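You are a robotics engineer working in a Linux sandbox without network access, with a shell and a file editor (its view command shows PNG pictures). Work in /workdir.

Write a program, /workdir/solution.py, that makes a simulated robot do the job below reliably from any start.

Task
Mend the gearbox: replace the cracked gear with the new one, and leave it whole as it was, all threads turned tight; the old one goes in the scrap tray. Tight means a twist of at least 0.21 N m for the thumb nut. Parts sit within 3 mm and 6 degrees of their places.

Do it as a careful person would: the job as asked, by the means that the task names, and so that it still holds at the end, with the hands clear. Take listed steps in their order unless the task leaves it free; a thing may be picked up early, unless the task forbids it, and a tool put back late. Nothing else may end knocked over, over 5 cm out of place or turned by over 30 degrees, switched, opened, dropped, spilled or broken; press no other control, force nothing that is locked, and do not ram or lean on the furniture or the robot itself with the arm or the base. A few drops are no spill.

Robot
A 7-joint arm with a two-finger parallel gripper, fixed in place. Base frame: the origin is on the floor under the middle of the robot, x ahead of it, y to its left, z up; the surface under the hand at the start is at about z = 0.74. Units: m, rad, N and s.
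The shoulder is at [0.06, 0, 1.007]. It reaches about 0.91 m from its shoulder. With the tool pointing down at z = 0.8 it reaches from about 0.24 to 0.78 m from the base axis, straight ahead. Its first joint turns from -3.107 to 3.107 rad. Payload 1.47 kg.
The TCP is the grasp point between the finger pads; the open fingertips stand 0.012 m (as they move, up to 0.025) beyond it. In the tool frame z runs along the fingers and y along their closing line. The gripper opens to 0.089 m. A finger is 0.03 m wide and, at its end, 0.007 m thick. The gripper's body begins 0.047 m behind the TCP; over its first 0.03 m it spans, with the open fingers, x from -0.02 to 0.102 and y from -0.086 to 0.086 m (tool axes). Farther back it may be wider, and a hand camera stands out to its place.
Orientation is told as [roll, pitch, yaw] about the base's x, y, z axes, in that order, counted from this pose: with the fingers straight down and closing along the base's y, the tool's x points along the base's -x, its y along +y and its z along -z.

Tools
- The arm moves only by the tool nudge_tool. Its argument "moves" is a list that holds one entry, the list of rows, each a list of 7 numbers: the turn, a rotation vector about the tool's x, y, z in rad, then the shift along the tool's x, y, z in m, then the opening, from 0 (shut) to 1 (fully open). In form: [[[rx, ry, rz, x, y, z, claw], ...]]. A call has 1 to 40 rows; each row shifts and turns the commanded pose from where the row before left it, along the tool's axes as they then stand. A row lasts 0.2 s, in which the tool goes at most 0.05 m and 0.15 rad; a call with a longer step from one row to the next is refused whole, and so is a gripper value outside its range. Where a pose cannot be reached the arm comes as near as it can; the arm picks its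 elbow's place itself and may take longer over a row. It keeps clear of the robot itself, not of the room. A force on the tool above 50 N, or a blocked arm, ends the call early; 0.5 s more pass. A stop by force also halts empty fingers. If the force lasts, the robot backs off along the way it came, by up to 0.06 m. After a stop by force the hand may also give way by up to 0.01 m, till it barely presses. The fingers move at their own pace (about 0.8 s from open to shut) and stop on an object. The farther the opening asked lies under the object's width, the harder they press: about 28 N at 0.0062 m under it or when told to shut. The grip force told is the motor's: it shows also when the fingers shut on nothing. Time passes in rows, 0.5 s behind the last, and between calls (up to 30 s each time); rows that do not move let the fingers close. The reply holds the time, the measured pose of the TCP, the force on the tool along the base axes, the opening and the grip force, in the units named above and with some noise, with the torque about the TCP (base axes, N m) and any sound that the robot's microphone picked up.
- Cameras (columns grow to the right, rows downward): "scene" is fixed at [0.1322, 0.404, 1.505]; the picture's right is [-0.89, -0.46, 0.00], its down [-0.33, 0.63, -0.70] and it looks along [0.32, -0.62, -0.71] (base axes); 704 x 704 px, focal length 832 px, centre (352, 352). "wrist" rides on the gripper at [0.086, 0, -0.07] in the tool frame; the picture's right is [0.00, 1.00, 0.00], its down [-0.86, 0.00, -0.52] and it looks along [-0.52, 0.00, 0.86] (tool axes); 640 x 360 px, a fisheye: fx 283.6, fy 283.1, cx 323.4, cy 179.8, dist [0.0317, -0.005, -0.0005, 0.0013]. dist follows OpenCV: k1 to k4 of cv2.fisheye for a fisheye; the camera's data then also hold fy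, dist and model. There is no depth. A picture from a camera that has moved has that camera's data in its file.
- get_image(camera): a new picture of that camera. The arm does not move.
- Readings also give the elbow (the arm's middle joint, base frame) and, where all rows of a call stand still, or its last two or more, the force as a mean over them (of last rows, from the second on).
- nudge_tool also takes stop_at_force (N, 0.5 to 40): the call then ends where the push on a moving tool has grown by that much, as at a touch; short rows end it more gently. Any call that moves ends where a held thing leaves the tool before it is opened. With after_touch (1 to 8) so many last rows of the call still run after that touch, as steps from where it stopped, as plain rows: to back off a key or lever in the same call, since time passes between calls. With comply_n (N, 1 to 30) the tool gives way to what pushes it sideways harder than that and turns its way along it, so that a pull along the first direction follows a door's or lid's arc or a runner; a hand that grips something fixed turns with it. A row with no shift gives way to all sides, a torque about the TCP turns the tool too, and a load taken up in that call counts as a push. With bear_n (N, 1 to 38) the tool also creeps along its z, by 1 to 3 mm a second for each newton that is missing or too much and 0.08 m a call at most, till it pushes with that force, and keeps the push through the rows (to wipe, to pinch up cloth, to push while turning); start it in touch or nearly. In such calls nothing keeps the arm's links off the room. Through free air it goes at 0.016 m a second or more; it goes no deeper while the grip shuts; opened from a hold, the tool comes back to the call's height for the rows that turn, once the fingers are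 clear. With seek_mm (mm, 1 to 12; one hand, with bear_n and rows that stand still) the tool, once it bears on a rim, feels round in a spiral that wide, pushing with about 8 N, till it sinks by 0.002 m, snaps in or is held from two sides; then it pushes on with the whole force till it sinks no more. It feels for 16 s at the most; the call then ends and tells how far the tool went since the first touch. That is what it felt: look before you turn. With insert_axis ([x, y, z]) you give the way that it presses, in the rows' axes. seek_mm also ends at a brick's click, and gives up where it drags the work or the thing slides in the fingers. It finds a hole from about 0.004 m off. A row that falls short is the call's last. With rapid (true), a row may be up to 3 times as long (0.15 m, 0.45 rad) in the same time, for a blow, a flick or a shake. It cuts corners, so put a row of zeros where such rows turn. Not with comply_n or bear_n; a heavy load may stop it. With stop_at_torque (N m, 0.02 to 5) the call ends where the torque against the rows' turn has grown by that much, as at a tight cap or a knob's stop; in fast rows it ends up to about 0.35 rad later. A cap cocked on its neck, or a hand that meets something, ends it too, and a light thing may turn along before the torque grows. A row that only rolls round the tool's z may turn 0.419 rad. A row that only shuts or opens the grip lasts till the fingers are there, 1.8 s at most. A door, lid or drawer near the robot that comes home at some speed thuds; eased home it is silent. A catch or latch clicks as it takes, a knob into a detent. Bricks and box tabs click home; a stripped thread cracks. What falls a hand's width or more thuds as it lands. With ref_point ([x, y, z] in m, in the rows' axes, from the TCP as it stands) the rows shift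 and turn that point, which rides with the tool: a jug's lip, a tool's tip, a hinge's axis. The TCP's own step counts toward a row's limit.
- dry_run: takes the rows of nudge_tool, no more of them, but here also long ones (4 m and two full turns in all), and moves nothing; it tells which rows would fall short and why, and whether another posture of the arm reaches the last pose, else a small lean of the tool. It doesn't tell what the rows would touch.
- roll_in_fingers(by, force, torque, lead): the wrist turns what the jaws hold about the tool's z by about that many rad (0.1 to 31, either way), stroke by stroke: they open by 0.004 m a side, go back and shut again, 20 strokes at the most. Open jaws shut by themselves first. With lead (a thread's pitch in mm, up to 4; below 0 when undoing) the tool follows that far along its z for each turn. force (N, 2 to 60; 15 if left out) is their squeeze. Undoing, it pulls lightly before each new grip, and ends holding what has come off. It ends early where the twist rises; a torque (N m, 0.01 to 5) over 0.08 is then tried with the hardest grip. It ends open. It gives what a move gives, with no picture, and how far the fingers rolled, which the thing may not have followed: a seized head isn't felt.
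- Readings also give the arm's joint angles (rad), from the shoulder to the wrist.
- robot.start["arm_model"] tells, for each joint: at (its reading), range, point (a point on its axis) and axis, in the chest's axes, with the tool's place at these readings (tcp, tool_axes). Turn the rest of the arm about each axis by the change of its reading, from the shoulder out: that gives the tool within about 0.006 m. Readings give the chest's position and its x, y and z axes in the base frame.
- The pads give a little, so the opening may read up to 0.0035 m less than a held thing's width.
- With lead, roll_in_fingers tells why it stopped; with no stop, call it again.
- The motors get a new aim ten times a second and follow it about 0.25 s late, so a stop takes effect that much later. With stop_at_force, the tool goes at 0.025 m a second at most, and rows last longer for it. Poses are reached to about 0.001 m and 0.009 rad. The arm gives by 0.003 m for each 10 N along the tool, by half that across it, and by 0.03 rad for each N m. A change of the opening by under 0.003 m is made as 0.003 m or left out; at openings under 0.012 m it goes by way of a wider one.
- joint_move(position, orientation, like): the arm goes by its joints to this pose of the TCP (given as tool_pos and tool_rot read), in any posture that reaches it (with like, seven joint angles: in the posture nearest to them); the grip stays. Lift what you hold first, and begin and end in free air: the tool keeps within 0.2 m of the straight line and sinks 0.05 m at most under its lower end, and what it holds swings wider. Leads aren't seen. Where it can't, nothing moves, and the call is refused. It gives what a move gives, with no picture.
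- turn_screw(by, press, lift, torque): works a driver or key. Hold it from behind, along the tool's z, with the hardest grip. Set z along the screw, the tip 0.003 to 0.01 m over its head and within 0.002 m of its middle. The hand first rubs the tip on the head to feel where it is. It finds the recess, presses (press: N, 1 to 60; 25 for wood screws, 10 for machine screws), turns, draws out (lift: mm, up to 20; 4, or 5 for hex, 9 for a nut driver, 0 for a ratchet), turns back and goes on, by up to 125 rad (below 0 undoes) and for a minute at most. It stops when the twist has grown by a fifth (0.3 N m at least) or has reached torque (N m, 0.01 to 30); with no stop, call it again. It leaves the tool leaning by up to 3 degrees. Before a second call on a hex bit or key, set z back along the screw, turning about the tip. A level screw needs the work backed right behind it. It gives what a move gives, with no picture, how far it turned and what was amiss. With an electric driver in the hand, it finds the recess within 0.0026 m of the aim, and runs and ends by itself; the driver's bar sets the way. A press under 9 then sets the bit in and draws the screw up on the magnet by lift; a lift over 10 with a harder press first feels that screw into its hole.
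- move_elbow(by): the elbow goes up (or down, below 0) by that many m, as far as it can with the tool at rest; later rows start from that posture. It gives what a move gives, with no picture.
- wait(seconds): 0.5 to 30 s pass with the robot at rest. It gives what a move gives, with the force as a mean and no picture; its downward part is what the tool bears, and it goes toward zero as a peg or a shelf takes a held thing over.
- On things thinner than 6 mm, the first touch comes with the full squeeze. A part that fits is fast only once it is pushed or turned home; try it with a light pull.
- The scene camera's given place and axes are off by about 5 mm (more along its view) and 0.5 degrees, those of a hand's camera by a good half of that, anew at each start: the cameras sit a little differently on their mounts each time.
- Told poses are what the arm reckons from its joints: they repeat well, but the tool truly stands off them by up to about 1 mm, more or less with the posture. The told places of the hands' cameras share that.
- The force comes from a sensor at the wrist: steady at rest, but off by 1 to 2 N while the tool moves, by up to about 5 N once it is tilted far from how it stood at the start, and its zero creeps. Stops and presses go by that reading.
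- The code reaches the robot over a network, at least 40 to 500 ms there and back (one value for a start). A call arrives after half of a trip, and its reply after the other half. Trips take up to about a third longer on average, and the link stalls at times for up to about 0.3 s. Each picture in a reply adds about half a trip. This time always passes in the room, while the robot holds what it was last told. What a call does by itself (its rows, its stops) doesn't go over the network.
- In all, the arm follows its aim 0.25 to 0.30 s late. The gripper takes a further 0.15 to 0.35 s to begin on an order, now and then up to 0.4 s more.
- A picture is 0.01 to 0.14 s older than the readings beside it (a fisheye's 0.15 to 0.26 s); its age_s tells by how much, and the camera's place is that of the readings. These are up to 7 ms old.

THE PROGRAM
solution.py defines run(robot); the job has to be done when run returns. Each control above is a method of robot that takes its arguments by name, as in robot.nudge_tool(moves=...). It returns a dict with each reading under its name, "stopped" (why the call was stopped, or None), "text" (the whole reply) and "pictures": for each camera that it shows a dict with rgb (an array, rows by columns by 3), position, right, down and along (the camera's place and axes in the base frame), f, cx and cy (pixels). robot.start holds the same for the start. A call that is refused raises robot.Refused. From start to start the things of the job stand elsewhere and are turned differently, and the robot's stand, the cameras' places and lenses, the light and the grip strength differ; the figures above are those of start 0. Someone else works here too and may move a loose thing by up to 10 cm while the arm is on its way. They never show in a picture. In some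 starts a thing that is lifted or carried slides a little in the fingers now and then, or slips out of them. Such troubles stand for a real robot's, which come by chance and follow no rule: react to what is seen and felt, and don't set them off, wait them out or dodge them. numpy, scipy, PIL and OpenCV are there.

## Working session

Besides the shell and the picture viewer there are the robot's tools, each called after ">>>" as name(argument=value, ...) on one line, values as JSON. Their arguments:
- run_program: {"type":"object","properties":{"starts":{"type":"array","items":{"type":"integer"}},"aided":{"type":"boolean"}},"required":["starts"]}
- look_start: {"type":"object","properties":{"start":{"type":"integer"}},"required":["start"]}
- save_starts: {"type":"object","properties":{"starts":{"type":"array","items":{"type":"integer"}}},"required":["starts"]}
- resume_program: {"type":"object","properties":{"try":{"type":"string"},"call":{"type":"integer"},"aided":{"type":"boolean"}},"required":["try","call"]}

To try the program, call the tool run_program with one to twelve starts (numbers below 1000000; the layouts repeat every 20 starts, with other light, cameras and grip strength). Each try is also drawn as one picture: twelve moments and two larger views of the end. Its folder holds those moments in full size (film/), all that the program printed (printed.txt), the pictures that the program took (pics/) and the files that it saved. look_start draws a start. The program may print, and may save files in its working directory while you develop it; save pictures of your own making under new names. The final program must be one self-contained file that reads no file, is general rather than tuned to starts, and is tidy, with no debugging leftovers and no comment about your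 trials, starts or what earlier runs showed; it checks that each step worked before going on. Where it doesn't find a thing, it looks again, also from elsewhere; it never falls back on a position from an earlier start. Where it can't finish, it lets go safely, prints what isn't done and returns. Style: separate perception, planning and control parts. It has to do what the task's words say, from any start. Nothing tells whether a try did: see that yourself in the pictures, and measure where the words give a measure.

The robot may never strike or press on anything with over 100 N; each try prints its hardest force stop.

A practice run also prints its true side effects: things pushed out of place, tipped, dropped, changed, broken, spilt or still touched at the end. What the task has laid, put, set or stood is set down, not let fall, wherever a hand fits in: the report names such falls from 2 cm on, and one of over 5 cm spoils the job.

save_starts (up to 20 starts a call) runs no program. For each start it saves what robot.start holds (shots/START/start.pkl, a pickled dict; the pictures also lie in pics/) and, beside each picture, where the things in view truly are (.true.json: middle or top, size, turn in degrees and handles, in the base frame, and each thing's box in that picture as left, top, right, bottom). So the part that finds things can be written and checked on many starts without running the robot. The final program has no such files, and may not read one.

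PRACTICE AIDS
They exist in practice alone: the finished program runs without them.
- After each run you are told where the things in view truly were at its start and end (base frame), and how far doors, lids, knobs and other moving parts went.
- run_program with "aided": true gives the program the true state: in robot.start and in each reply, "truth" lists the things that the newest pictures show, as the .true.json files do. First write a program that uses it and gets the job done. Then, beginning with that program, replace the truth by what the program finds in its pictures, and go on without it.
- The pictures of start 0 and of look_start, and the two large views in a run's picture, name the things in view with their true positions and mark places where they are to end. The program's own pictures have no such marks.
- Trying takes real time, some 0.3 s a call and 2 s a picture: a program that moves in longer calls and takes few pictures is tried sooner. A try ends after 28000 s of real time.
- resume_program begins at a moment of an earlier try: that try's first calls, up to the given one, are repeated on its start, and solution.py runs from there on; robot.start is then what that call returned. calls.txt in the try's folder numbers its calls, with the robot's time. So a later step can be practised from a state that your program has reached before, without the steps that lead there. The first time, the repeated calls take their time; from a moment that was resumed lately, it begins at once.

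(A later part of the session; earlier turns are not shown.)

View /workdir/view/z.png

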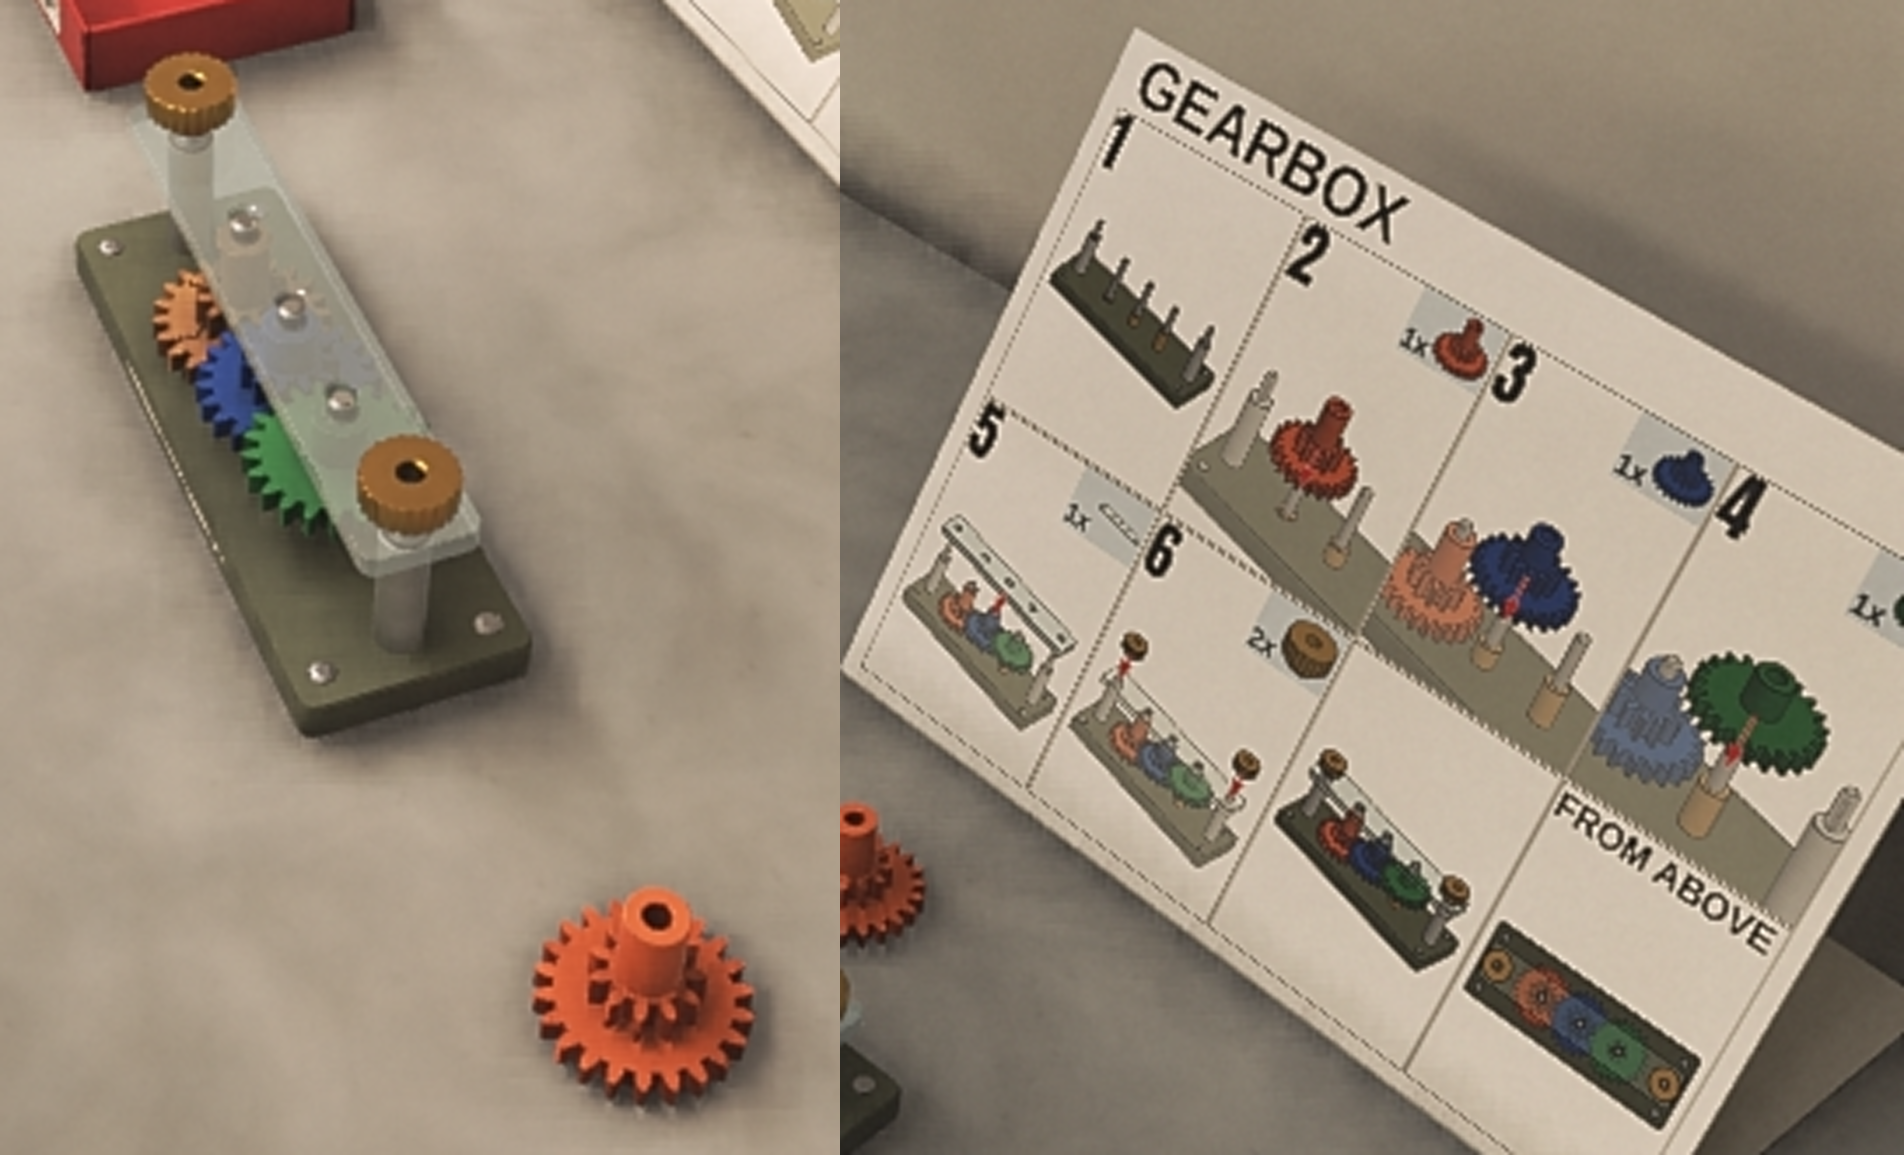

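```bash
mkdir -p /workdir/dev; cd /workdir; cat > dev/lib0.py <<'EOF'
import numpy as np, pickle, time
from scipy.spatial.transform import Rotation as Rot
R0=np.diag([-1.,1.,-1.])
def rot_of(rpy): return Rot.from_euler('xyz',rpy).as_matrix()@R0
def down(yaw): return rot_of([0,0,yaw])
class Arm:
    def __init__(s,robot):
        s.r=robot; s.last=robot.start; s.claw=min(1.0,s.last['grip_width']/0.089); s.log=[]; s.n=0
    @property
    def p(s): return np.array(s.last['tool_pos'],float)
    @property
    def R(s): return rot_of(s.last['tool_rot'])
    def note(s,name,r,full=False):
        s.last=r; s.n+=1
        if full: print(s.n,name,'\n',r['text'],'\nKEYS',list(r.keys()),list(r.get('pictures',{}).keys()))
        else:
            extra=[l for l in r['text'].split('\n') if not l.startswith(('clock','tool_','ft_','grip','joint','elbow','chest'))]
            print(s.n,name,'t',r['clock'],'p',r['tool_pos'],'r',r['tool_rot'],'F',r['ft_force'],'T',r['ft_torque'],'w',r['grip_width'],r['gripper_force'],'stop',r['stopped'],extra)
        return r
    def rows(s,p,R,claw,step=0.04,turn=0.14,n=None):
        p0,Ra=s.p,s.R
        rv=Rot.from_matrix(Ra.T@R).as_rotvec()
        n=n or max(1,int(np.ceil(max(np.linalg.norm(p-p0)/step,np.linalg.norm(rv)/turn))))
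        out=[]; Rc=Ra
        for i in range(n):
            out.append([*(rv/n),*(Rc.T@(p-p0)/n),claw]); Rc=Rc@Rot.from_rotvec(rv/n).as_matrix()
        return [[float(v) for v in r] for r in out]
    def go(s,p,R=None,claw=None,step=0.04,hold=0,full=False,**kw):
        if claw is not None: s.claw=claw
        rows=s.rows(np.array(p,float),s.R if R is None else R,s.claw,step)+[[0,0,0,0,0,0,s.claw]]*hold
        return s.note('go %s'%np.round(p,4),s.r.nudge_tool(moves=[rows],**kw),full)
    def grip(s,claw):
        s.claw=claw
        return s.note('grip',s.r.nudge_tool(moves=[[[0,0,0,0,0,0,claw]]]))
    def pic(s,tag,cam='wrist'):
        r=s.r.get_image(camera=cam)
        s.log.append(dict(tag=tag,cam=cam,pic=r['pictures'][cam],pos=s.last['tool_pos'],rot=s.last['tool_rot'],w=s.last['grip_width'],truth=r.get('truth')))
        return r
    def save(s): pickle.dump(s.log,open('log.pkl','wb'))
def thing(truth,name):
    T=truth['things'] if isinstance(truth,dict) else truth
    return [t for t in T if t['name']==name and 'centre' in t]
EOF
cat > dev/e1.py <<'EOF'
def run(robot):
    import os
    print(os.getcwd(), [m for m in dir(robot) if not m.startswith('_')])
    a=Arm(robot)
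    print(robot.start['truth'])
    c=np.array([0.478,-0.16,0.81])
    a.go(c+[0,0,0.12],down(0),full=True)
    r=a.pic('a'); print(r['text'],r.keys())
    a.go(c+[0,0,0.12],down(0),hold=2)
    a.pic('b')
    a.go(c+[0,0.092,0.05],down(0),hold=2)
    a.pic('nut0')
    a.go(c+[0,0.092,0.05],down(-1.57),hold=2)
    a.pic('nut0b')
    a.go(c+[0.0,0.0,0.05],down(-1.57),hold=2)
    a.pic('mid')
    a.go(c+[-0.06,0.0,0.0],down(0),hold=2)
    a.pic('side')
    a.go([0.445,-0.3,0.87],down(0),hold=2)
    a.go([0.445,-0.3,0.87],down(0),hold=2)
    a.pic('new')
    a.go([0.445,-0.3,0.9],down(0),hold=2)
    a.go(c+[0,0.092,0.09],down(0),hold=2)
    a.go(c+[0,0.092,0.02],down(0),claw=0.5,hold=2)
    a.pic('pre')
    a.grip(0.0)
    a.pic('shut')
    a.go(c+[0,0.092,0.09],down(0),claw=0.5,hold=2) if False else None
    a.grip(0.5)
    a.go(c+[0,0.092,0.09],down(0),hold=2)
    for w in [0.4,0.3,0.2,0.1,0.0,0.7,1.0]:
        a.grip(w); a.note('wait',robot.wait(seconds=0.5)); a.pic('w%g'%w)
    a.save()
EOF
cat dev/lib0.py dev/e1.py > solution.py
```

```text
(no output)
```

>>> run_program(starts=[0], aided=true)

```text
start 0: the program ran to its end; ended at 51 s after 44 calls; force stops 0; side effects: none; picture: runs/002_start0/film.png
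truly, at the start (base frame, m): new gear middle [0.445, -0.3, 0.762], turned -83.0 degrees; blue gear middle [0.478, -0.16, 0.784], turned -90.0 degrees; green gear middle [0.478, -0.202, 0.789], turned -90.0 degrees; acrylic cover middle [0.478, -0.16, 0.806], turned -90.0 degrees; thumb nut middle [0.478, -0.068, 0.818], turned -90.0 degrees; thumb nut middle [0.478, -0.252, 0.818], turned -90.0 degrees; cracked gear middle [0.478, -0.118, 0.779], turned -90.0 degrees; scrap tray top [0.528, 0.1, 0.744], turned -90.0 degrees; gearbox leaflet middle [0.726, -0.135, 0.873], turned -88.0 degrees; scrap tray middle [0.528, 0.1, 0.755], turned -90.0 degrees
truly, at the end (base frame, m): new gear middle [0.445, -0.3, 0.762], turned -83.0 degrees; blue gear middle [0.478, -0.16, 0.784], turned -90.0 degrees; green gear middle [0.478, -0.202, 0.789], turned -90.0 degrees; acrylic cover middle [0.478, -0.16, 0.806], turned -90.0 degrees; thumb nut middle [0.478, -0.068, 0.819], turned -72.0 degrees; thumb nut middle [0.478, -0.252, 0.818], turned -90.0 degrees; cracked gear middle [0.478, -0.118, 0.779], turned -90.0 degrees; scrap tray top [0.528, 0.1, 0.744], turned -90.0 degrees; scrap tray middle [0.528, 0.1, 0.755], turned -90.0 degrees; gearbox leaflet middle [0.726, -0.135, 0.873], turned -88.0 degrees
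4 go [ 0.478 -0.068  0.9  ] t 29.8 p [0.4774, -0.0685, 0.8962] r [0.005, 0.0, 0.002] F [0.2, 0.0, -0.1] T [0.0, 0.04, 0.0] w 0.0448 0.1 stop None ['mean force: [0.04, 0.06, 0.27]']
15 grip t 31.2 p [0.4774, -0.0685, 0.8961] r [0.005, 0.002, 0.002] F [0.3, -0.1, -0.1] T [0.01, 0.06, 0.0] w 0.0356 0.0 stop None ['mean force: [0.3, -0.03, -0.14]']
16 wait t 32.4 p [0.4774, -0.0685, 0.8961] r [0.005, 0.002, 0.002] F [0.2, 0.0, -0.1] T [-0.01, 0.05, 0.0] w 0.0356 0.1 stop None ['mean force: [0.33, -0.01, -0.15]']
17 grip t 34.4 p [0.4774, -0.0685, 0.8961] r [0.005, 0.002, 0.002] F [0.3, 0.0, -0.1] T [-0.01, 0.05, 0.0] w 0.0268 0.1 stop None ['mean force: [0.32, -0.02, -0.15]']
18 wait t 35.6 p [0.4774, -0.0685, 0.8961] r [0.005, 0.002, 0.002] F [0.2, 0.0, -0.1] T [-0.01, 0.05, 0.0] w 0.0268 0.0 stop None ['mean force: [0.32, -0.02, -0.14]']
19 grip t 37.4 p [0.4774, -0.0685, 0.8961] r [0.005, 0.002, 0.002] F [0.4, 0.0, -0.1] T [0.0, 0.08, 0.0] w 0.0176 0.0 stop None ['mean force: [0.3, -0.04, -0.14]']
20 wait t 38.6 p [0.4774, -0.0685, 0.8961] r [0.005, 0.002, 0.002] F [0.3, -0.1, -0.2] T [0.0, 0.06, 0.0] w 0.0176 0.0 stop None ['mean force: [0.28, -0.03, -0.15]']
21 grip t 40.2 p [0.4774, -0.0685, 0.8961] r [0.005, 0.002, 0.002] F [0.2, 0.0, -0.1] T [-0.01, 0.05, 0.0] w 0.0096 0.2 stop None ['mean force: [0.29, -0.03, -0.14]']
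22 wait t 41.5 p [0.4774, -0.0685, 0.8961] r [0.005, 0.002, 0.002] F [0.3, 0.0, -0.1] T [0.0, 0.06, 0.0] w 0.0096 0.0 stop None ['mean force: [0.27, -0.01, -0.11]']
23 grip t 43.0 p [0.4774, -0.0685, 0.8961] r [0.005, 0.002, 0.002] F [0.3, 0.1, -0.1] T [-0.02, 0.06, 0.0] w 0.0 19.8 stop None ['mean force: [0.25, -0.01, -0.12]']
24 wait t 44.3 p [0.4774, -0.0685, 0.8961] r [0.005, 0.002, 0.002] F [0.2, -0.1, -0.1] T [0.01, 0.04, 0.0] w 0.0 20.0 stop None ['mean force: [0.25, -0.02, -0.12]']
25 grip t 46.5 p [0.4774, -0.0685, 0.8961] r [0.005, 0.002, 0.002] F [0.4, 0.0, -0.1] T [-0.01, 0.07, 0.0] w 0.062 0.0 stop None ['mean force: [0.26, 0.0, -0.12]']
26 wait t 47.8 p [0.4774, -0.0685, 0.8961] r [0.005, 0.002, 0.002] F [0.2, 0.0, -0.1] T [0.0, 0.05, 0.0] w 0.062 0.0 stop None ['mean force: [0.26, 0.0, -0.12]']
27 grip t 49.5 p [0.4774, -0.0685, 0.8961] r [0.005, 0.002, 0.002] F [0.2, 0.0, -0.1] T [-0.01, 0.04, 0.0] w 0.0888 0.1 stop None ['mean force: [0.26, -0.02, -0.13]']
28 wait t 50.8 p [0.4774, -0.0685, 0.8961] r [0.005, 0.002, 0.002] F [0.3, -0.2, -0.2] T [0.02, 0.05, 0.0] w 0.0888 0.1 stop None ['mean force: [0.26, -0.02, -0.14]']
```

```bash
cd /workdir; ls -R runs | head -60; cut -c1-330 runs/002_start0/printed.txt | head -70; cat runs/002_start0/calls.txt | head -20 | cut -c1-200
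```

```text
runs:
002_start0

runs/002_start0:
calls.txt
film
film.png
log.pkl
pics
printed.txt
solution.py

runs/002_start0/film:
00_0s.png
01_5s.png
02_11s.png
03_11s.png
04_16s.png
05_22s.png
06_28s.png
07_34s.png
08_40s.png
09_40s.png
10_47s.png
11_51s.png

runs/002_start0/pics:
000_scene.json
000_scene.png
000_wrist.json
000_wrist.png
002_wrist.json
002_wrist.png
004_wrist.json
004_wrist.png
007_wrist.json
007_wrist.png
009_wrist.json
009_wrist.png
012_wrist.json
012_wrist.png
014_wrist.json
014_wrist.png
018_wrist.json
018_wrist.png
023_wrist.json
023_wrist.png
025_wrist.json
025_wrist.png
031_wrist.json
031_wrist.png
035_wrist.json
035_wrist.png
038_wrist.json
038_wrist.png
042_wrist.json
042_wrist.png
045_wrist.json
045_wrist.png
049_wrist.json
/workdir/runs/002_start0 ['Refused', 'start']
[{'name': 'new gear', 'centre': [0.445, -0.3, 0.762], 'size': [0.059, 0.06, 0.044], 'yaw': -83.0, 'tilt': 0, 'foot_top_z': [0.74, 0.784]}, {'name': 'blue gear', 'centre': [0.478, -0.16, 0.784], 'size': [0.059, 0.06, 0.034], 'yaw': -90.0, 'tilt': 0, 'foot_top_z': [0.767, 0.801]}, {'name': 'green gear', 'centre': [0.478, -0.202, 0
1 go [ 0.478 -0.16   0.93 ] 
 clock: 1.3
tool_pos: [0.4781, -0.1595, 0.931]
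tool_rot: [0.001, 0.002, 0.0]
ft_force: [0.2, 0.0, 0.0]
ft_torque: [-0.01, 0.04, 0.0]
grip_width: 0.0888
gripper_force: 0.0
joint angles: [-0.712, -0.033, 0.344, 2.185, 0.014, 0.99, 2.766]
elbow: [0.1019, -0.012, 1.3008]
joints allow a turn about the tool's z of: [0.175, -5.76]
chest position: [0.0001, 0.0, 1.0069]
chest axes: [[1.0, 0.0, 0.0], [0.0, 1.0, 0.0], [0.0, 0.0, 1.0]] 
KEYS ['stopped', 'text', 'clock', 'tool_pos', 'tool_rot', 'ft_force', 'ft_torque', 'grip_width', 'gripper_force', 'joint angles', 'elbow', "joints allow a turn about the tool's z of", 'chest position', 'chest axes', 'truth', 'pictures'] []
taken dict_keys(['stopped', 'text', 'taken', 'truth', 'pictures'])
2 go [ 0.478 -0.16   0.93 ] t 3.1 p [0.4777, -0.1609, 0.9294] r [0.0, 0.0, 0.0] F [0.0, -0.1, -0.2] T [0.01, 0.0, 0.0] w 0.0888 0.0 stop None ['mean force: [0.06, 0.01, -0.23]']
3 go [ 0.478 -0.068  0.86 ] t 5.3 p [0.4784, -0.0672, 0.8599] r [0.0, 0.0, 0.0] F [0.4, 0.1, 0.0] T [-0.01, 0.07, 0.0] w 0.0888 0.1 stop None ['mean force: [0.44, 0.31, -0.35]']
4 go [ 0.478 -0.068  0.86 ] t 9.3 p [0.4782, -0.0677, 0.8594] r [0.004, -0.002, -1.009] F [0.2, -0.4, 0.1] T [0.06, 0.05, 0.0] w 0.0888 0.2 stop None ['out of reach, approached as far as the arm can: row 9 (row 9: joint 7 at its end (1 is at the shoulder); short by 0.0 m and 0.122 rad)']
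5 go [ 0.478 -0.16   0.86 ] t 10.7 p [0.4778, -0.0677, 0.8597] r [0.005, 0.002, -1.009] F [0.3, -0.2, -0.1] T [0.02, 0.05, 0.0] w 0.0888 0.0 stop None ['out of reach, approached as far as the arm can: row 1 (row 1: joint 7 at its end (1 is at the shoulder); short by 0.018 m and 0.105 rad)']
6 go [ 0.418 -0.16   0.81 ] t 13.9 p [0.418, -0.1602, 0.8099] r [-0.009, 0.0, -0.002] F [0.0, 0.1, -0.4] T [-0.01, 0.01, 0.0] w 0.0888 0.2 stop None ['mean force: [0.05, -0.28, -0.53]']
7 go [ 0.445 -0.3    0.87 ] t 16.3 p [0.4454, -0.3003, 0.8697] r [0.002, 0.005, -0.002] F [0.2, -0.1, -0.3] T [0.01, 0.04, 0.0] w 0.0888 0.1 stop None ['mean force: [0.32, -0.45, -0.05]']
8 go [ 0.445 -0.3    0.87 ] t 17.7 p [0.4444, -0.2993, 0.8698] r [0.005, -0.003, -0.002] F [0.4, -0.2, -0.2] T [0.03, 0.06, 0.0] w 0.0888 0.1 stop None ['mean force: [0.28, -0.16, -0.2]']
9 go [ 0.445 -0.3    0.9  ] t 19.4 p [0.4453, -0.3001, 0.9002] r [-0.003, 0.003, 0.004] F [0.3, 0.0, -0.1] T [0.01, 0.04, -0.01] w 0.0888 0.1 stop None ['mean force: [0.19, 0.23, 0.02]']
10 go [ 0.478 -0.068  0.9  ] t 21.8 p [0.4774, -0.0678, 0.8995] r [-0.002, -0.004, -0.002] F [0.1, -0.1, -0.2] T [0.02, 0.01, 0.0] w 0.0888 0.0 stop None ['mean force: [0.21, 0.46, -0.2]']
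11 go [ 0.478 -0.068  0.83 ] t 23.4 p [0.4781, -0.0693, 0.8333] r [-0.007, -0.002, -0.002] F [-0.9, -1.5, 4.8] T [-0.2, 0.11, -0.02] w 0.0452 1.5 stop None ['mean force: [-0.67, -1.61, 3.78]']
12 grip t 26.0 p [0.479, -0.068, 0.8347] r [-0.003, -0.003, 0.002] F [-0.7, 1.4, 8.6] T [-0.14, 0.06, -0.02] w 0.0284 28.1 stop None ['mean force: [-1.05, 0.21, 7.68]']
13 grip t 28.2 p [0.479, -0.068, 0.8346] r [-0.003, -0.003, 0.002] F [0.1, -0.1, -0.2] T [0.01, 0.01, 0.0] w 0.0448 0.1 stop None ['mean force: [0.09, -0.06, 0.16]']
14 go [ 0.478 -0.068  0.9  ] t 29.8 p [0.4774, -0.0685, 0.8962] r [0.005, 0.0, 0.002] F [0.2, 0.0, -0.1] T [0.0, 0.04, 0.0] w 0.0448 0.1 stop None ['mean force: [0.04, 0.06, 0.27]']
15 grip t 31.2 p [0.4774, -0.0685, 0.8961] r [0.005, 0.002, 0.002] F [0.3, -0.1, -0.1] T [0.01, 0.06, 0.0] w 0.0356 0.0 stop None ['mean force: [0.3, -0.03, -0.14]']
16 wait t 32.4 p [0.4774, -0.0685, 0.8961] r [0.005, 0.002, 0.002] F [0.2, 0.0, -0.1] T [-0.01, 0.05, 0.0] w 0.0356 0.1 stop None ['mean force: [0.33, -0.01, -0.15]']
17 grip t 34.4 p [0.4774, -0.0685, 0.8961] r [0.005, 0.002, 0.002] F [0.3, 0.0, -0.1] T [-0.01, 0.05, 0.0] w 0.0268 0.1 stop None ['mean force: [0.32, -0.02, -0.15]']
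18 wait t 35.6 p [0.4774, -0.0685, 0.8961] r [0.005, 0.002, 0.002] F [0.2, 0.0, -0.1] T [-0.01, 0.05, 0.0] w 0.0268 0.0 stop None ['mean force: [0.32, -0.02, -0.14]']
19 grip t 37.4 p [0.4774, -0.0685, 0.8961] r [0.005, 0.002, 0.002] F [0.4, 0.0, -0.1] T [0.0, 0.08, 0.0] w 0.0176 0.0 stop None ['mean force: [0.3, -0.04, -0.14]']
20 wait t 38.6 p [0.4774, -0.0685, 0.8961] r [0.005, 0.002, 0.002] F [0.3, -0.1, -0.2] T [0.0, 0.06, 0.0] w 0.0176 0.0 stop None ['mean force: [0.28, -0.03, -0.15]']
21 grip t 40.2 p [0.4774, -0.0685, 0.8961] r [0.005, 0.002, 0.002] F [0.2, 0.0, -0.1] T [-0.01, 0.05, 0.0] w 0.0096 0.2 stop None ['mean force: [0.29, -0.03, -0.14]']
22 wait t 41.5 p [0.4774, -0.0685, 0.8961] r [0.005, 0.002, 0.002] F [0.3, 0.0, -0.1] T [0.0, 0.06, 0.0] w 0.0096 0.0 stop None ['mean force: [0.27, -0.01, -0.11]']
23 grip t 43.0 p [0.4774, -0.0685, 0.8961] r [0.005, 0.002, 0.002] F [0.3, 0.1, -0.1] T [-0.02, 0.06, 0.0] w 0.0 19.8 stop None ['mean force: [0.25, -0.01, -0.12]']
24 wait t 44.3 p [0.4774, -0.0685, 0.8961] r [0.005, 0.002, 0.002] F [0.2, -0.1, -0.1] T [0.01, 0.04, 0.0] w 0.0 20.0 stop None ['mean force: [0.25, -0.02, -0.12]']
25 grip t 46.5 p [0.4774, -0.0685, 0.8961] r [0.005, 0.002, 0.002] F [0.4, 0.0, -0.1] T [-0.01, 0.07, 0.0] w 0.062 0.0 stop None ['mean force: [0.26, 0.0, -0.12]']
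26 wait t 47.8 p [0.4774, -0.0685, 0.8961] r [0.005, 0.002, 0.002] F [0.2, 0.0, -0.1] T [0.0, 0.05, 0.0] w 0.062 0.0 stop None ['mean force: [0.26, 0.0, -0.12]']
27 grip t 49.5 p [0.4774, -0.0685, 0.8961] r [0.005, 0.002, 0.002] F [0.2, 0.0, -0.1] T [-0.01, 0.04, 0.0] w 0.0888 0.1 stop None ['mean force: [0.26, -0.02, -0.13]']
28 wait t 50.8 p [0.4774, -0.0685, 0.8961] r [0.005, 0.002, 0.002] F [0.3, -0.2, -0.2] T [0.02, 0.05, 0.0] w 0.0888 0.1 stop None ['mean force: [0.26, -0.02, -0.14]']
1 1.3 s nudge_tool
2 1.6 s get_image
3 3.1 s nudge_tool
4 3.3 s get_image
5 5.3 s nudge_tool
6 5.5 s get_image
7 9.3 s nudge_tool
8 9.6 s get_image
9 10.7 s nudge_tool
10 10.9 s get_image
11 13.9 s nudge_tool
12 14.1 s get_image
13 16.3 s nudge_tool
14 17.7 s nudge_tool
15 17.9 s get_image
16 19.4 s nudge_tool
17 21.8 s nudge_tool
18 23.4 s nudge_tool
19 23.7 s get_image
20 26.0 s nudge_tool
```

```bash
cd /workdir; cat > dev/mont.py <<'EOF'
import sys,pickle,cv2,numpy as np
def mont(run,tags=None,out='view/m.png',cols=2,scale=1.5,crop=None):
    L=pickle.load(open(f'{run}/log.pkl','rb'))
    ims=[]
    for i,e in enumerate(L):
        if tags and e['tag'] not in tags and str(i) not in tags: continue
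        a=e['pic']['rgb'][:,:,::-1]
        if crop: a=a[crop[1]:crop[3],crop[0]:crop[2]]
        a=cv2.resize(a,None,fx=scale,fy=scale,interpolation=cv2.INTER_CUBIC)
        cv2.putText(a,f"{i} {e['tag']}",(10,25),0,0.8,(0,255,255),2); ims.append(a)
    while len(ims)%cols: ims.append(ims[0]*0)
    cv2.imwrite(out,np.vstack([np.hstack(ims[i:i+cols]) for i in range(0,len(ims),cols)]))
if __name__=='__main__':
    import argparse
    p=argparse.ArgumentParser(); p.add_argument('run'); p.add_argument('tags',nargs='*'); p.add_argument('-c',type=int,default=2); p.add_argument('-s',type=float,default=1.5); p.add_argument('--crop',type=int,nargs=4); p.add_argument('-o',default='view/m.png')
    a=p.parse_args(); mont(a.run,a.tags,a.o,a.c,a.s,a.crop)
EOF
python3 dev/mont.py runs/002_start0 b nut0 nut0b side new shut
```

```text
(no output)
```

View /workdir/view/m.png

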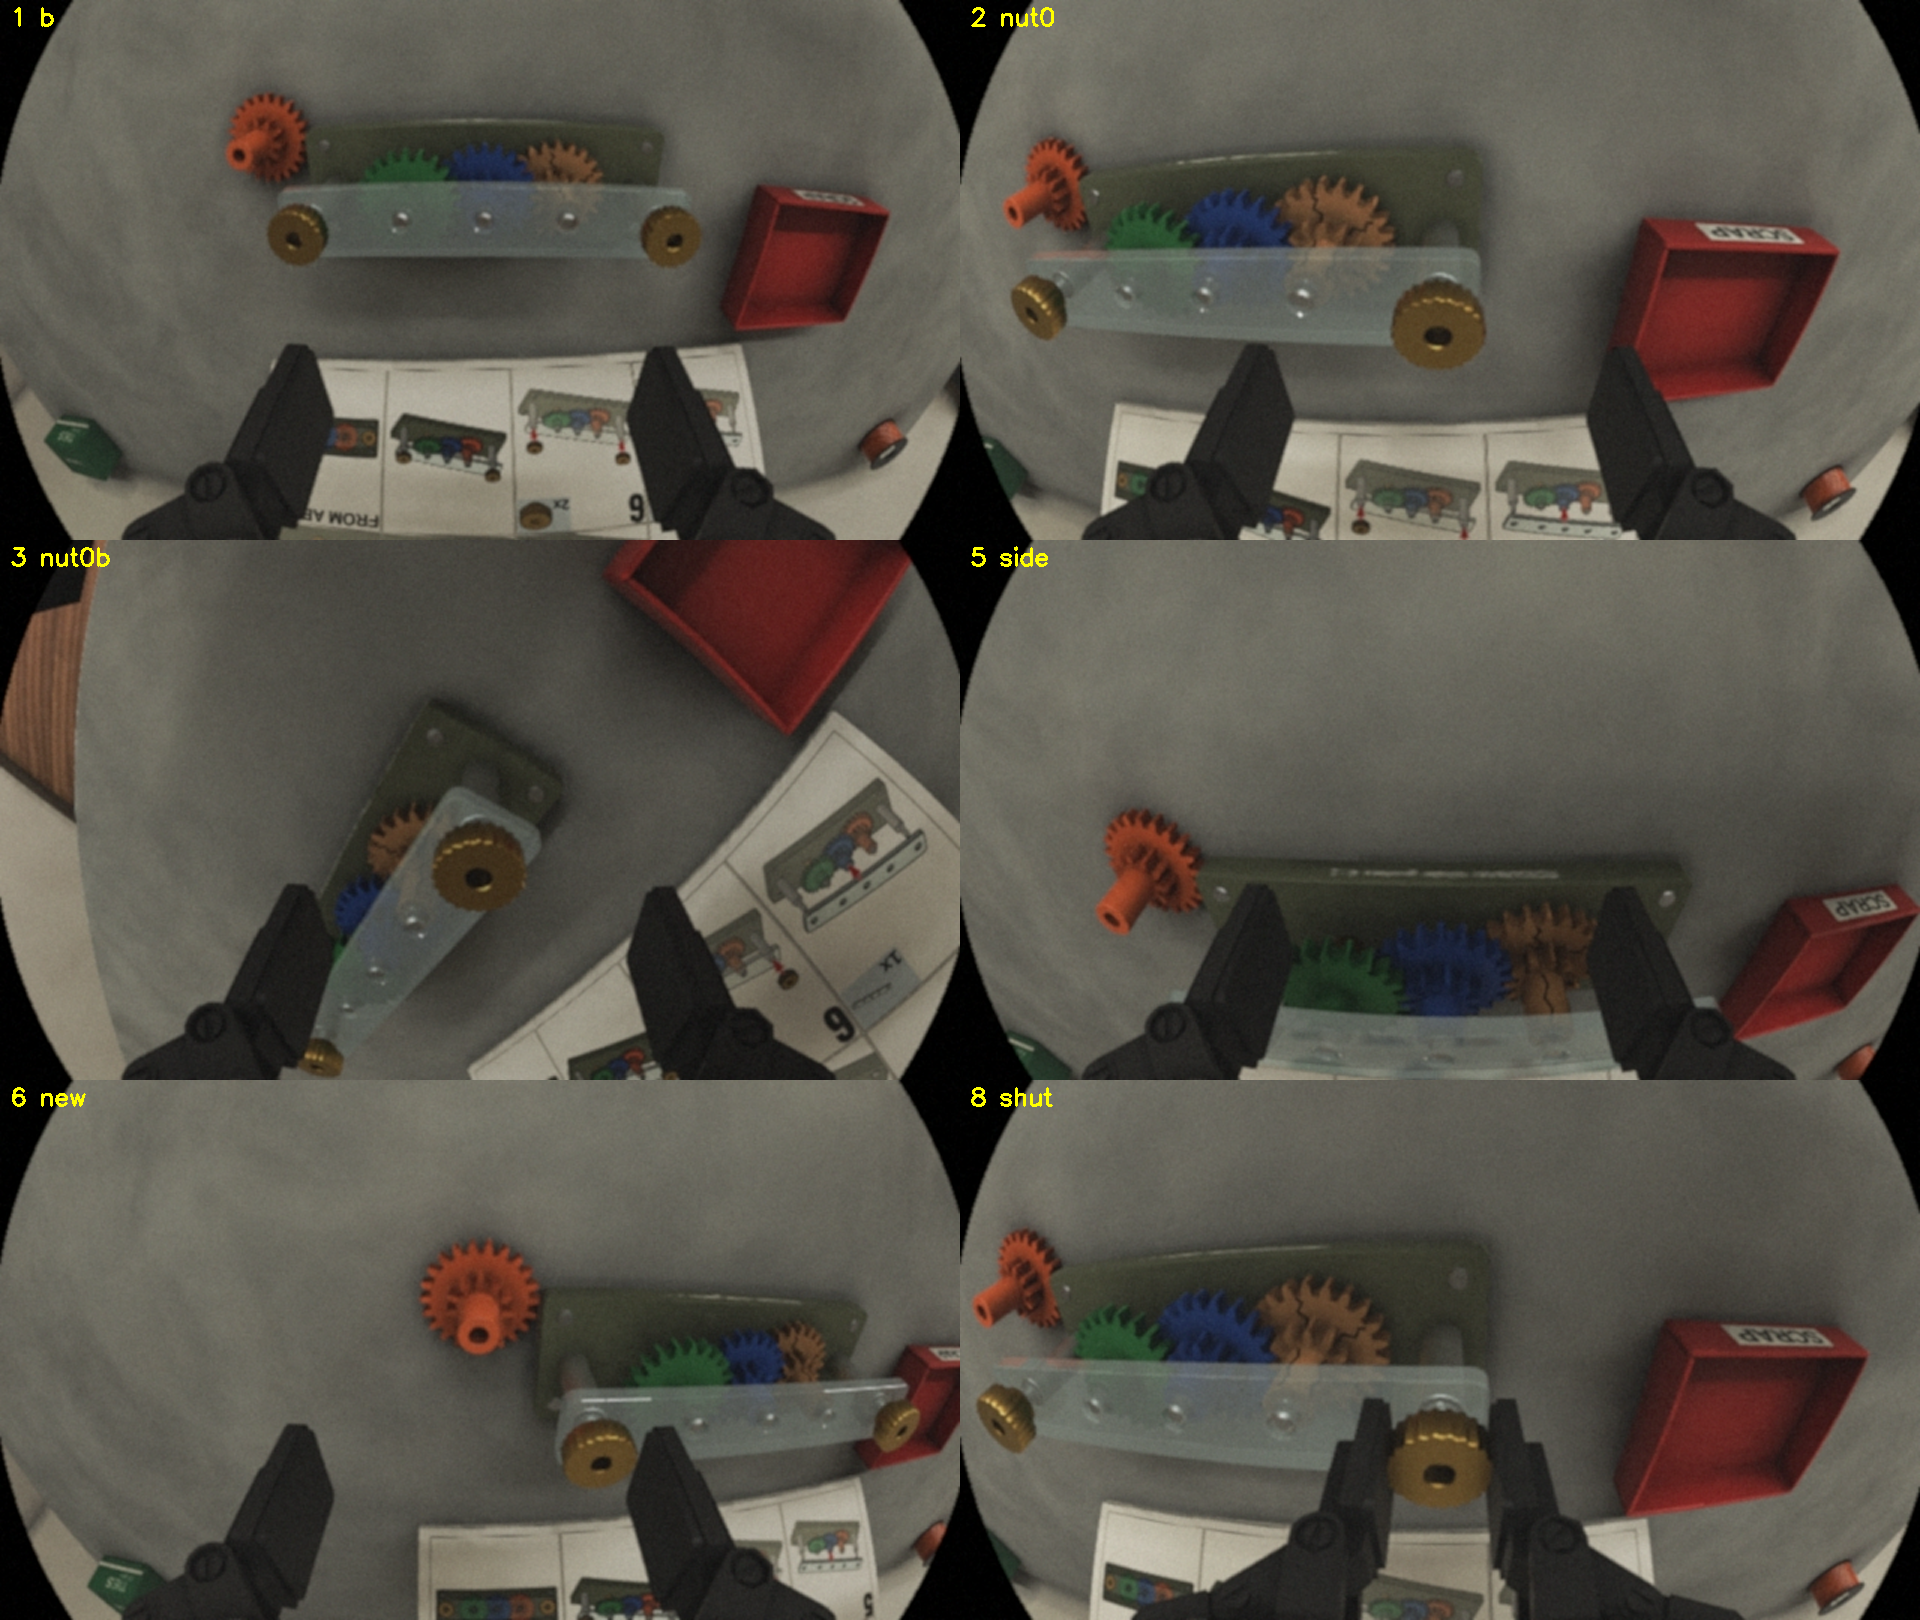

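```bash
cd /workdir; cat > dev/e2.py <<'EOF'
def run(robot):
    a=Arm(robot)
    c=np.array([0.478,-0.16,0.81])
    R=down(np.pi/2)
    P=c+[0,0.092,0.06]
    a.go(P,R,claw=0.5,hold=3)
    for i in range(3): a.note('zero',robot.nudge_tool(moves=[[[0,0,0,0,0,0,0.5]]*2]))
    for i in range(5): a.go(P,R,hold=2)
    for i in range(6): a.note('x.2',robot.nudge_tool(moves=[[[0,0,0,0.0002,0,0,0.5]]]))
    for i in range(6): a.note('z1',robot.nudge_tool(moves=[[[0,0,0,0,0,0.001,0.5]]]))
    for i in range(4): a.note('z-5',robot.nudge_tool(moves=[[[0,0,0,0,0,-0.005,0.5]]]))
    for i in range(4): a.note('z5',robot.nudge_tool(moves=[[[0,0,0,0,0,0.005,0.5]]]))
    P=c+[0,0.092,0.028]
    a.go(P,R,hold=2);a.go(P,R,hold=2)
    a.pic('pre')
    for i in range(5):
        r=a.note('roll',robot.roll_in_fingers(by=-12,force=20,lead=-1.25),full=True)
        a.pic('roll%d'%i)
        print(thing(r['truth'],'thumb nut') if 'truth' in r else None)
        if r['gripper_force']>3: break
    a.claw=0
    a.go(a.p+[0,0,0.04],hold=2)
    r=a.pic('up')
    print(thing(r['truth'],'thumb nut'))
    a.go(a.p+[0.0,0.03,0.0],hold=2)
    r=a.pic('up2')
    a.save()
EOF
cat dev/lib0.py dev/e2.py > solution.py
```

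```text
(no output)
```

>>> run_program(starts=[0], aided=true)

```text
start 0: the program ran to its end; ended at 369 s after 46 calls; force stops 0; side effects: none; picture: runs/003_start0/film.png
truly, at the start (base frame, m): new gear middle [0.445, -0.3, 0.762], turned -83.0 degrees; blue gear middle [0.478, -0.16, 0.784], turned -90.0 degrees; green gear middle [0.478, -0.202, 0.789], turned -90.0 degrees; acrylic cover middle [0.478, -0.16, 0.806], turned -90.0 degrees; thumb nut middle [0.478, -0.068, 0.818], turned -90.0 degrees; thumb nut middle [0.478, -0.252, 0.818], turned -90.0 degrees; cracked gear middle [0.478, -0.118, 0.779], turned -90.0 degrees; scrap tray top [0.528, 0.1, 0.744], turned -90.0 degrees; gearbox leaflet middle [0.726, -0.135, 0.873], turned -88.0 degrees; scrap tray middle [0.528, 0.1, 0.755], turned -90.0 degrees
truly, at the end (base frame, m): new gear middle [0.445, -0.3, 0.762], turned -83.0 degrees; blue gear middle [0.478, -0.16, 0.784], turned -90.0 degrees; green gear middle [0.478, -0.202, 0.789], turned -90.0 degrees; acrylic cover middle [0.478, -0.16, 0.806], turned -90.0 degrees; thumb nut middle [0.478, -0.068, 0.826], turned -9.0 degrees; thumb nut middle [0.478, -0.252, 0.818], turned -90.0 degrees; cracked gear middle [0.478, -0.118, 0.779], turned -90.0 degrees; scrap tray top [0.528, 0.1, 0.744], turned -90.0 degrees; scrap tray middle [0.528, 0.1, 0.755], turned -90.0 degrees; gearbox leaflet middle [0.726, -0.135, 0.873], turned -88.0 degrees
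mean force: [-0.11, 0.12, -0.59]
ft_torque: [-0.03, 0.01, 0.01]
grip_width: 0.0428
gripper_force: 0.1
joint angles: [-0.113, 0.052, -0.04, 2.346, -0.023, 0.777, -0.998]
elbow: [0.1272, -0.01, 1.2971]
chest position: [0.0001, 0.0, 1.0069]
chest axes: [[1.0, 0.0, 0.0], [0.0, 1.0, 0.0], [0.0, 0.0, 1.0]]
fingers rolled: -10.332
strokes: 8 
KEYS ['stopped', 'text', 'clock', 'tool_pos', 'tool_rot', 'ft_force', 'mean force', 'ft_torque', 'grip_width', 'gripper_force', 'joint angles', 'elbow', 'chest position', 'chest axes', 'fingers rolled', 'strokes', 'truth', 'pictures'] []
[{'name': 'thumb nut', 'centre': [0.478, -0.068, 0.826], 'size': [0.03, 0.029, 0.017], 'yaw': -12.0, 'tilt': 0, 'foot_top_z': [0.817, 0.834]}, {'name': 'thumb nut', 'centre': [0.478, -0.252, 0.818], 'size': [0.03, 0.029, 0.017], 'yaw': -90.0, 'tilt': 0, 'foot_top_z': [0.81, 0.827]}]
36 roll 
 clock: 364.5
tool_pos: [0.4798, -0.067, 0.8499]
tool_rot: [0.017, -0.037, -2.922]
ft_force: [0.3, 0.2, -0.3]
mean force: [0.22, 0.17, -0.37]
ft_torque: [-0.02, 0.04, 0.0]
grip_width: 0.0452
gripper_force: 0.1
joint angles: [-0.089, 0.049, -0.058, 2.346, -0.037, 0.777, -0.34]
elbow: [0.1261, -0.0088, 1.297]
chest position: [0.0001, 0.0, 1.0069]
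chest axes: [[1.0, 0.0, 0.0], [0.0, 1.0, 0.0], [0.0, 0.0, 1.0]]
fingers rolled: -12.008
strokes: 6 
KEYS ['stopped', 'text', 'clock', 'tool_pos', 'tool_rot', 'ft_force', 'mean force', 'ft_torque', 'grip_width', 'gripper_force', 'joint angles', 'elbow', 'chest position', 'chest axes', 'fingers rolled', 'strokes', 'truth', 'pictures'] []
[{'name': 'thumb nut', 'centre': [0.478, -0.068, 0.826], 'size': [0.03, 0.029, 0.017], 'yaw': -9.0, 'tilt': 0, 'foot_top_z': [0.817, 0.834]}, {'name': 'thumb nut', 'centre': [0.478, -0.252, 0.818], 'size': [0.03, 0.029, 0.017], 'yaw': -90.0, 'tilt': 0, 'foot_top_z': [0.81, 0.827]}]
37 go [ 0.4798 -0.067   0.8899] t 366.5 p [0.4794, -0.0666, 0.8905] r [0.017, -0.033, -2.924] F [0.1, 0.2, -0.1] T [-0.03, 0.02, -0.01] w 0.0 22.8 stop None ['mean force: [0.11, 0.22, 0.06]']
[{'name': 'thumb nut', 'centre': [0.478, -0.068, 0.826], 'size': [0.03, 0.029, 0.017], 'yaw': -9.0, 'tilt': 0, 'foot_top_z': [0.817, 0.834]}, {'name': 'thumb nut', 'centre': [0.478, -0.252, 0.818], 'size': [0.03, 0.029, 0.017], 'yaw': -90.0, 'tilt': 0, 'foot_top_z': [0.81, 0.827]}]
38 go [ 0.4794 -0.0366  0.8905] t 368.3 p [0.4796, -0.0372, 0.89] r [0.017, -0.035, -2.923] F [0.0, 0.3, -0.4] T [-0.06, 0.0, 0.0] w 0.0 22.8 stop None ['mean force: [0.09, 0.57, -0.43]']
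```

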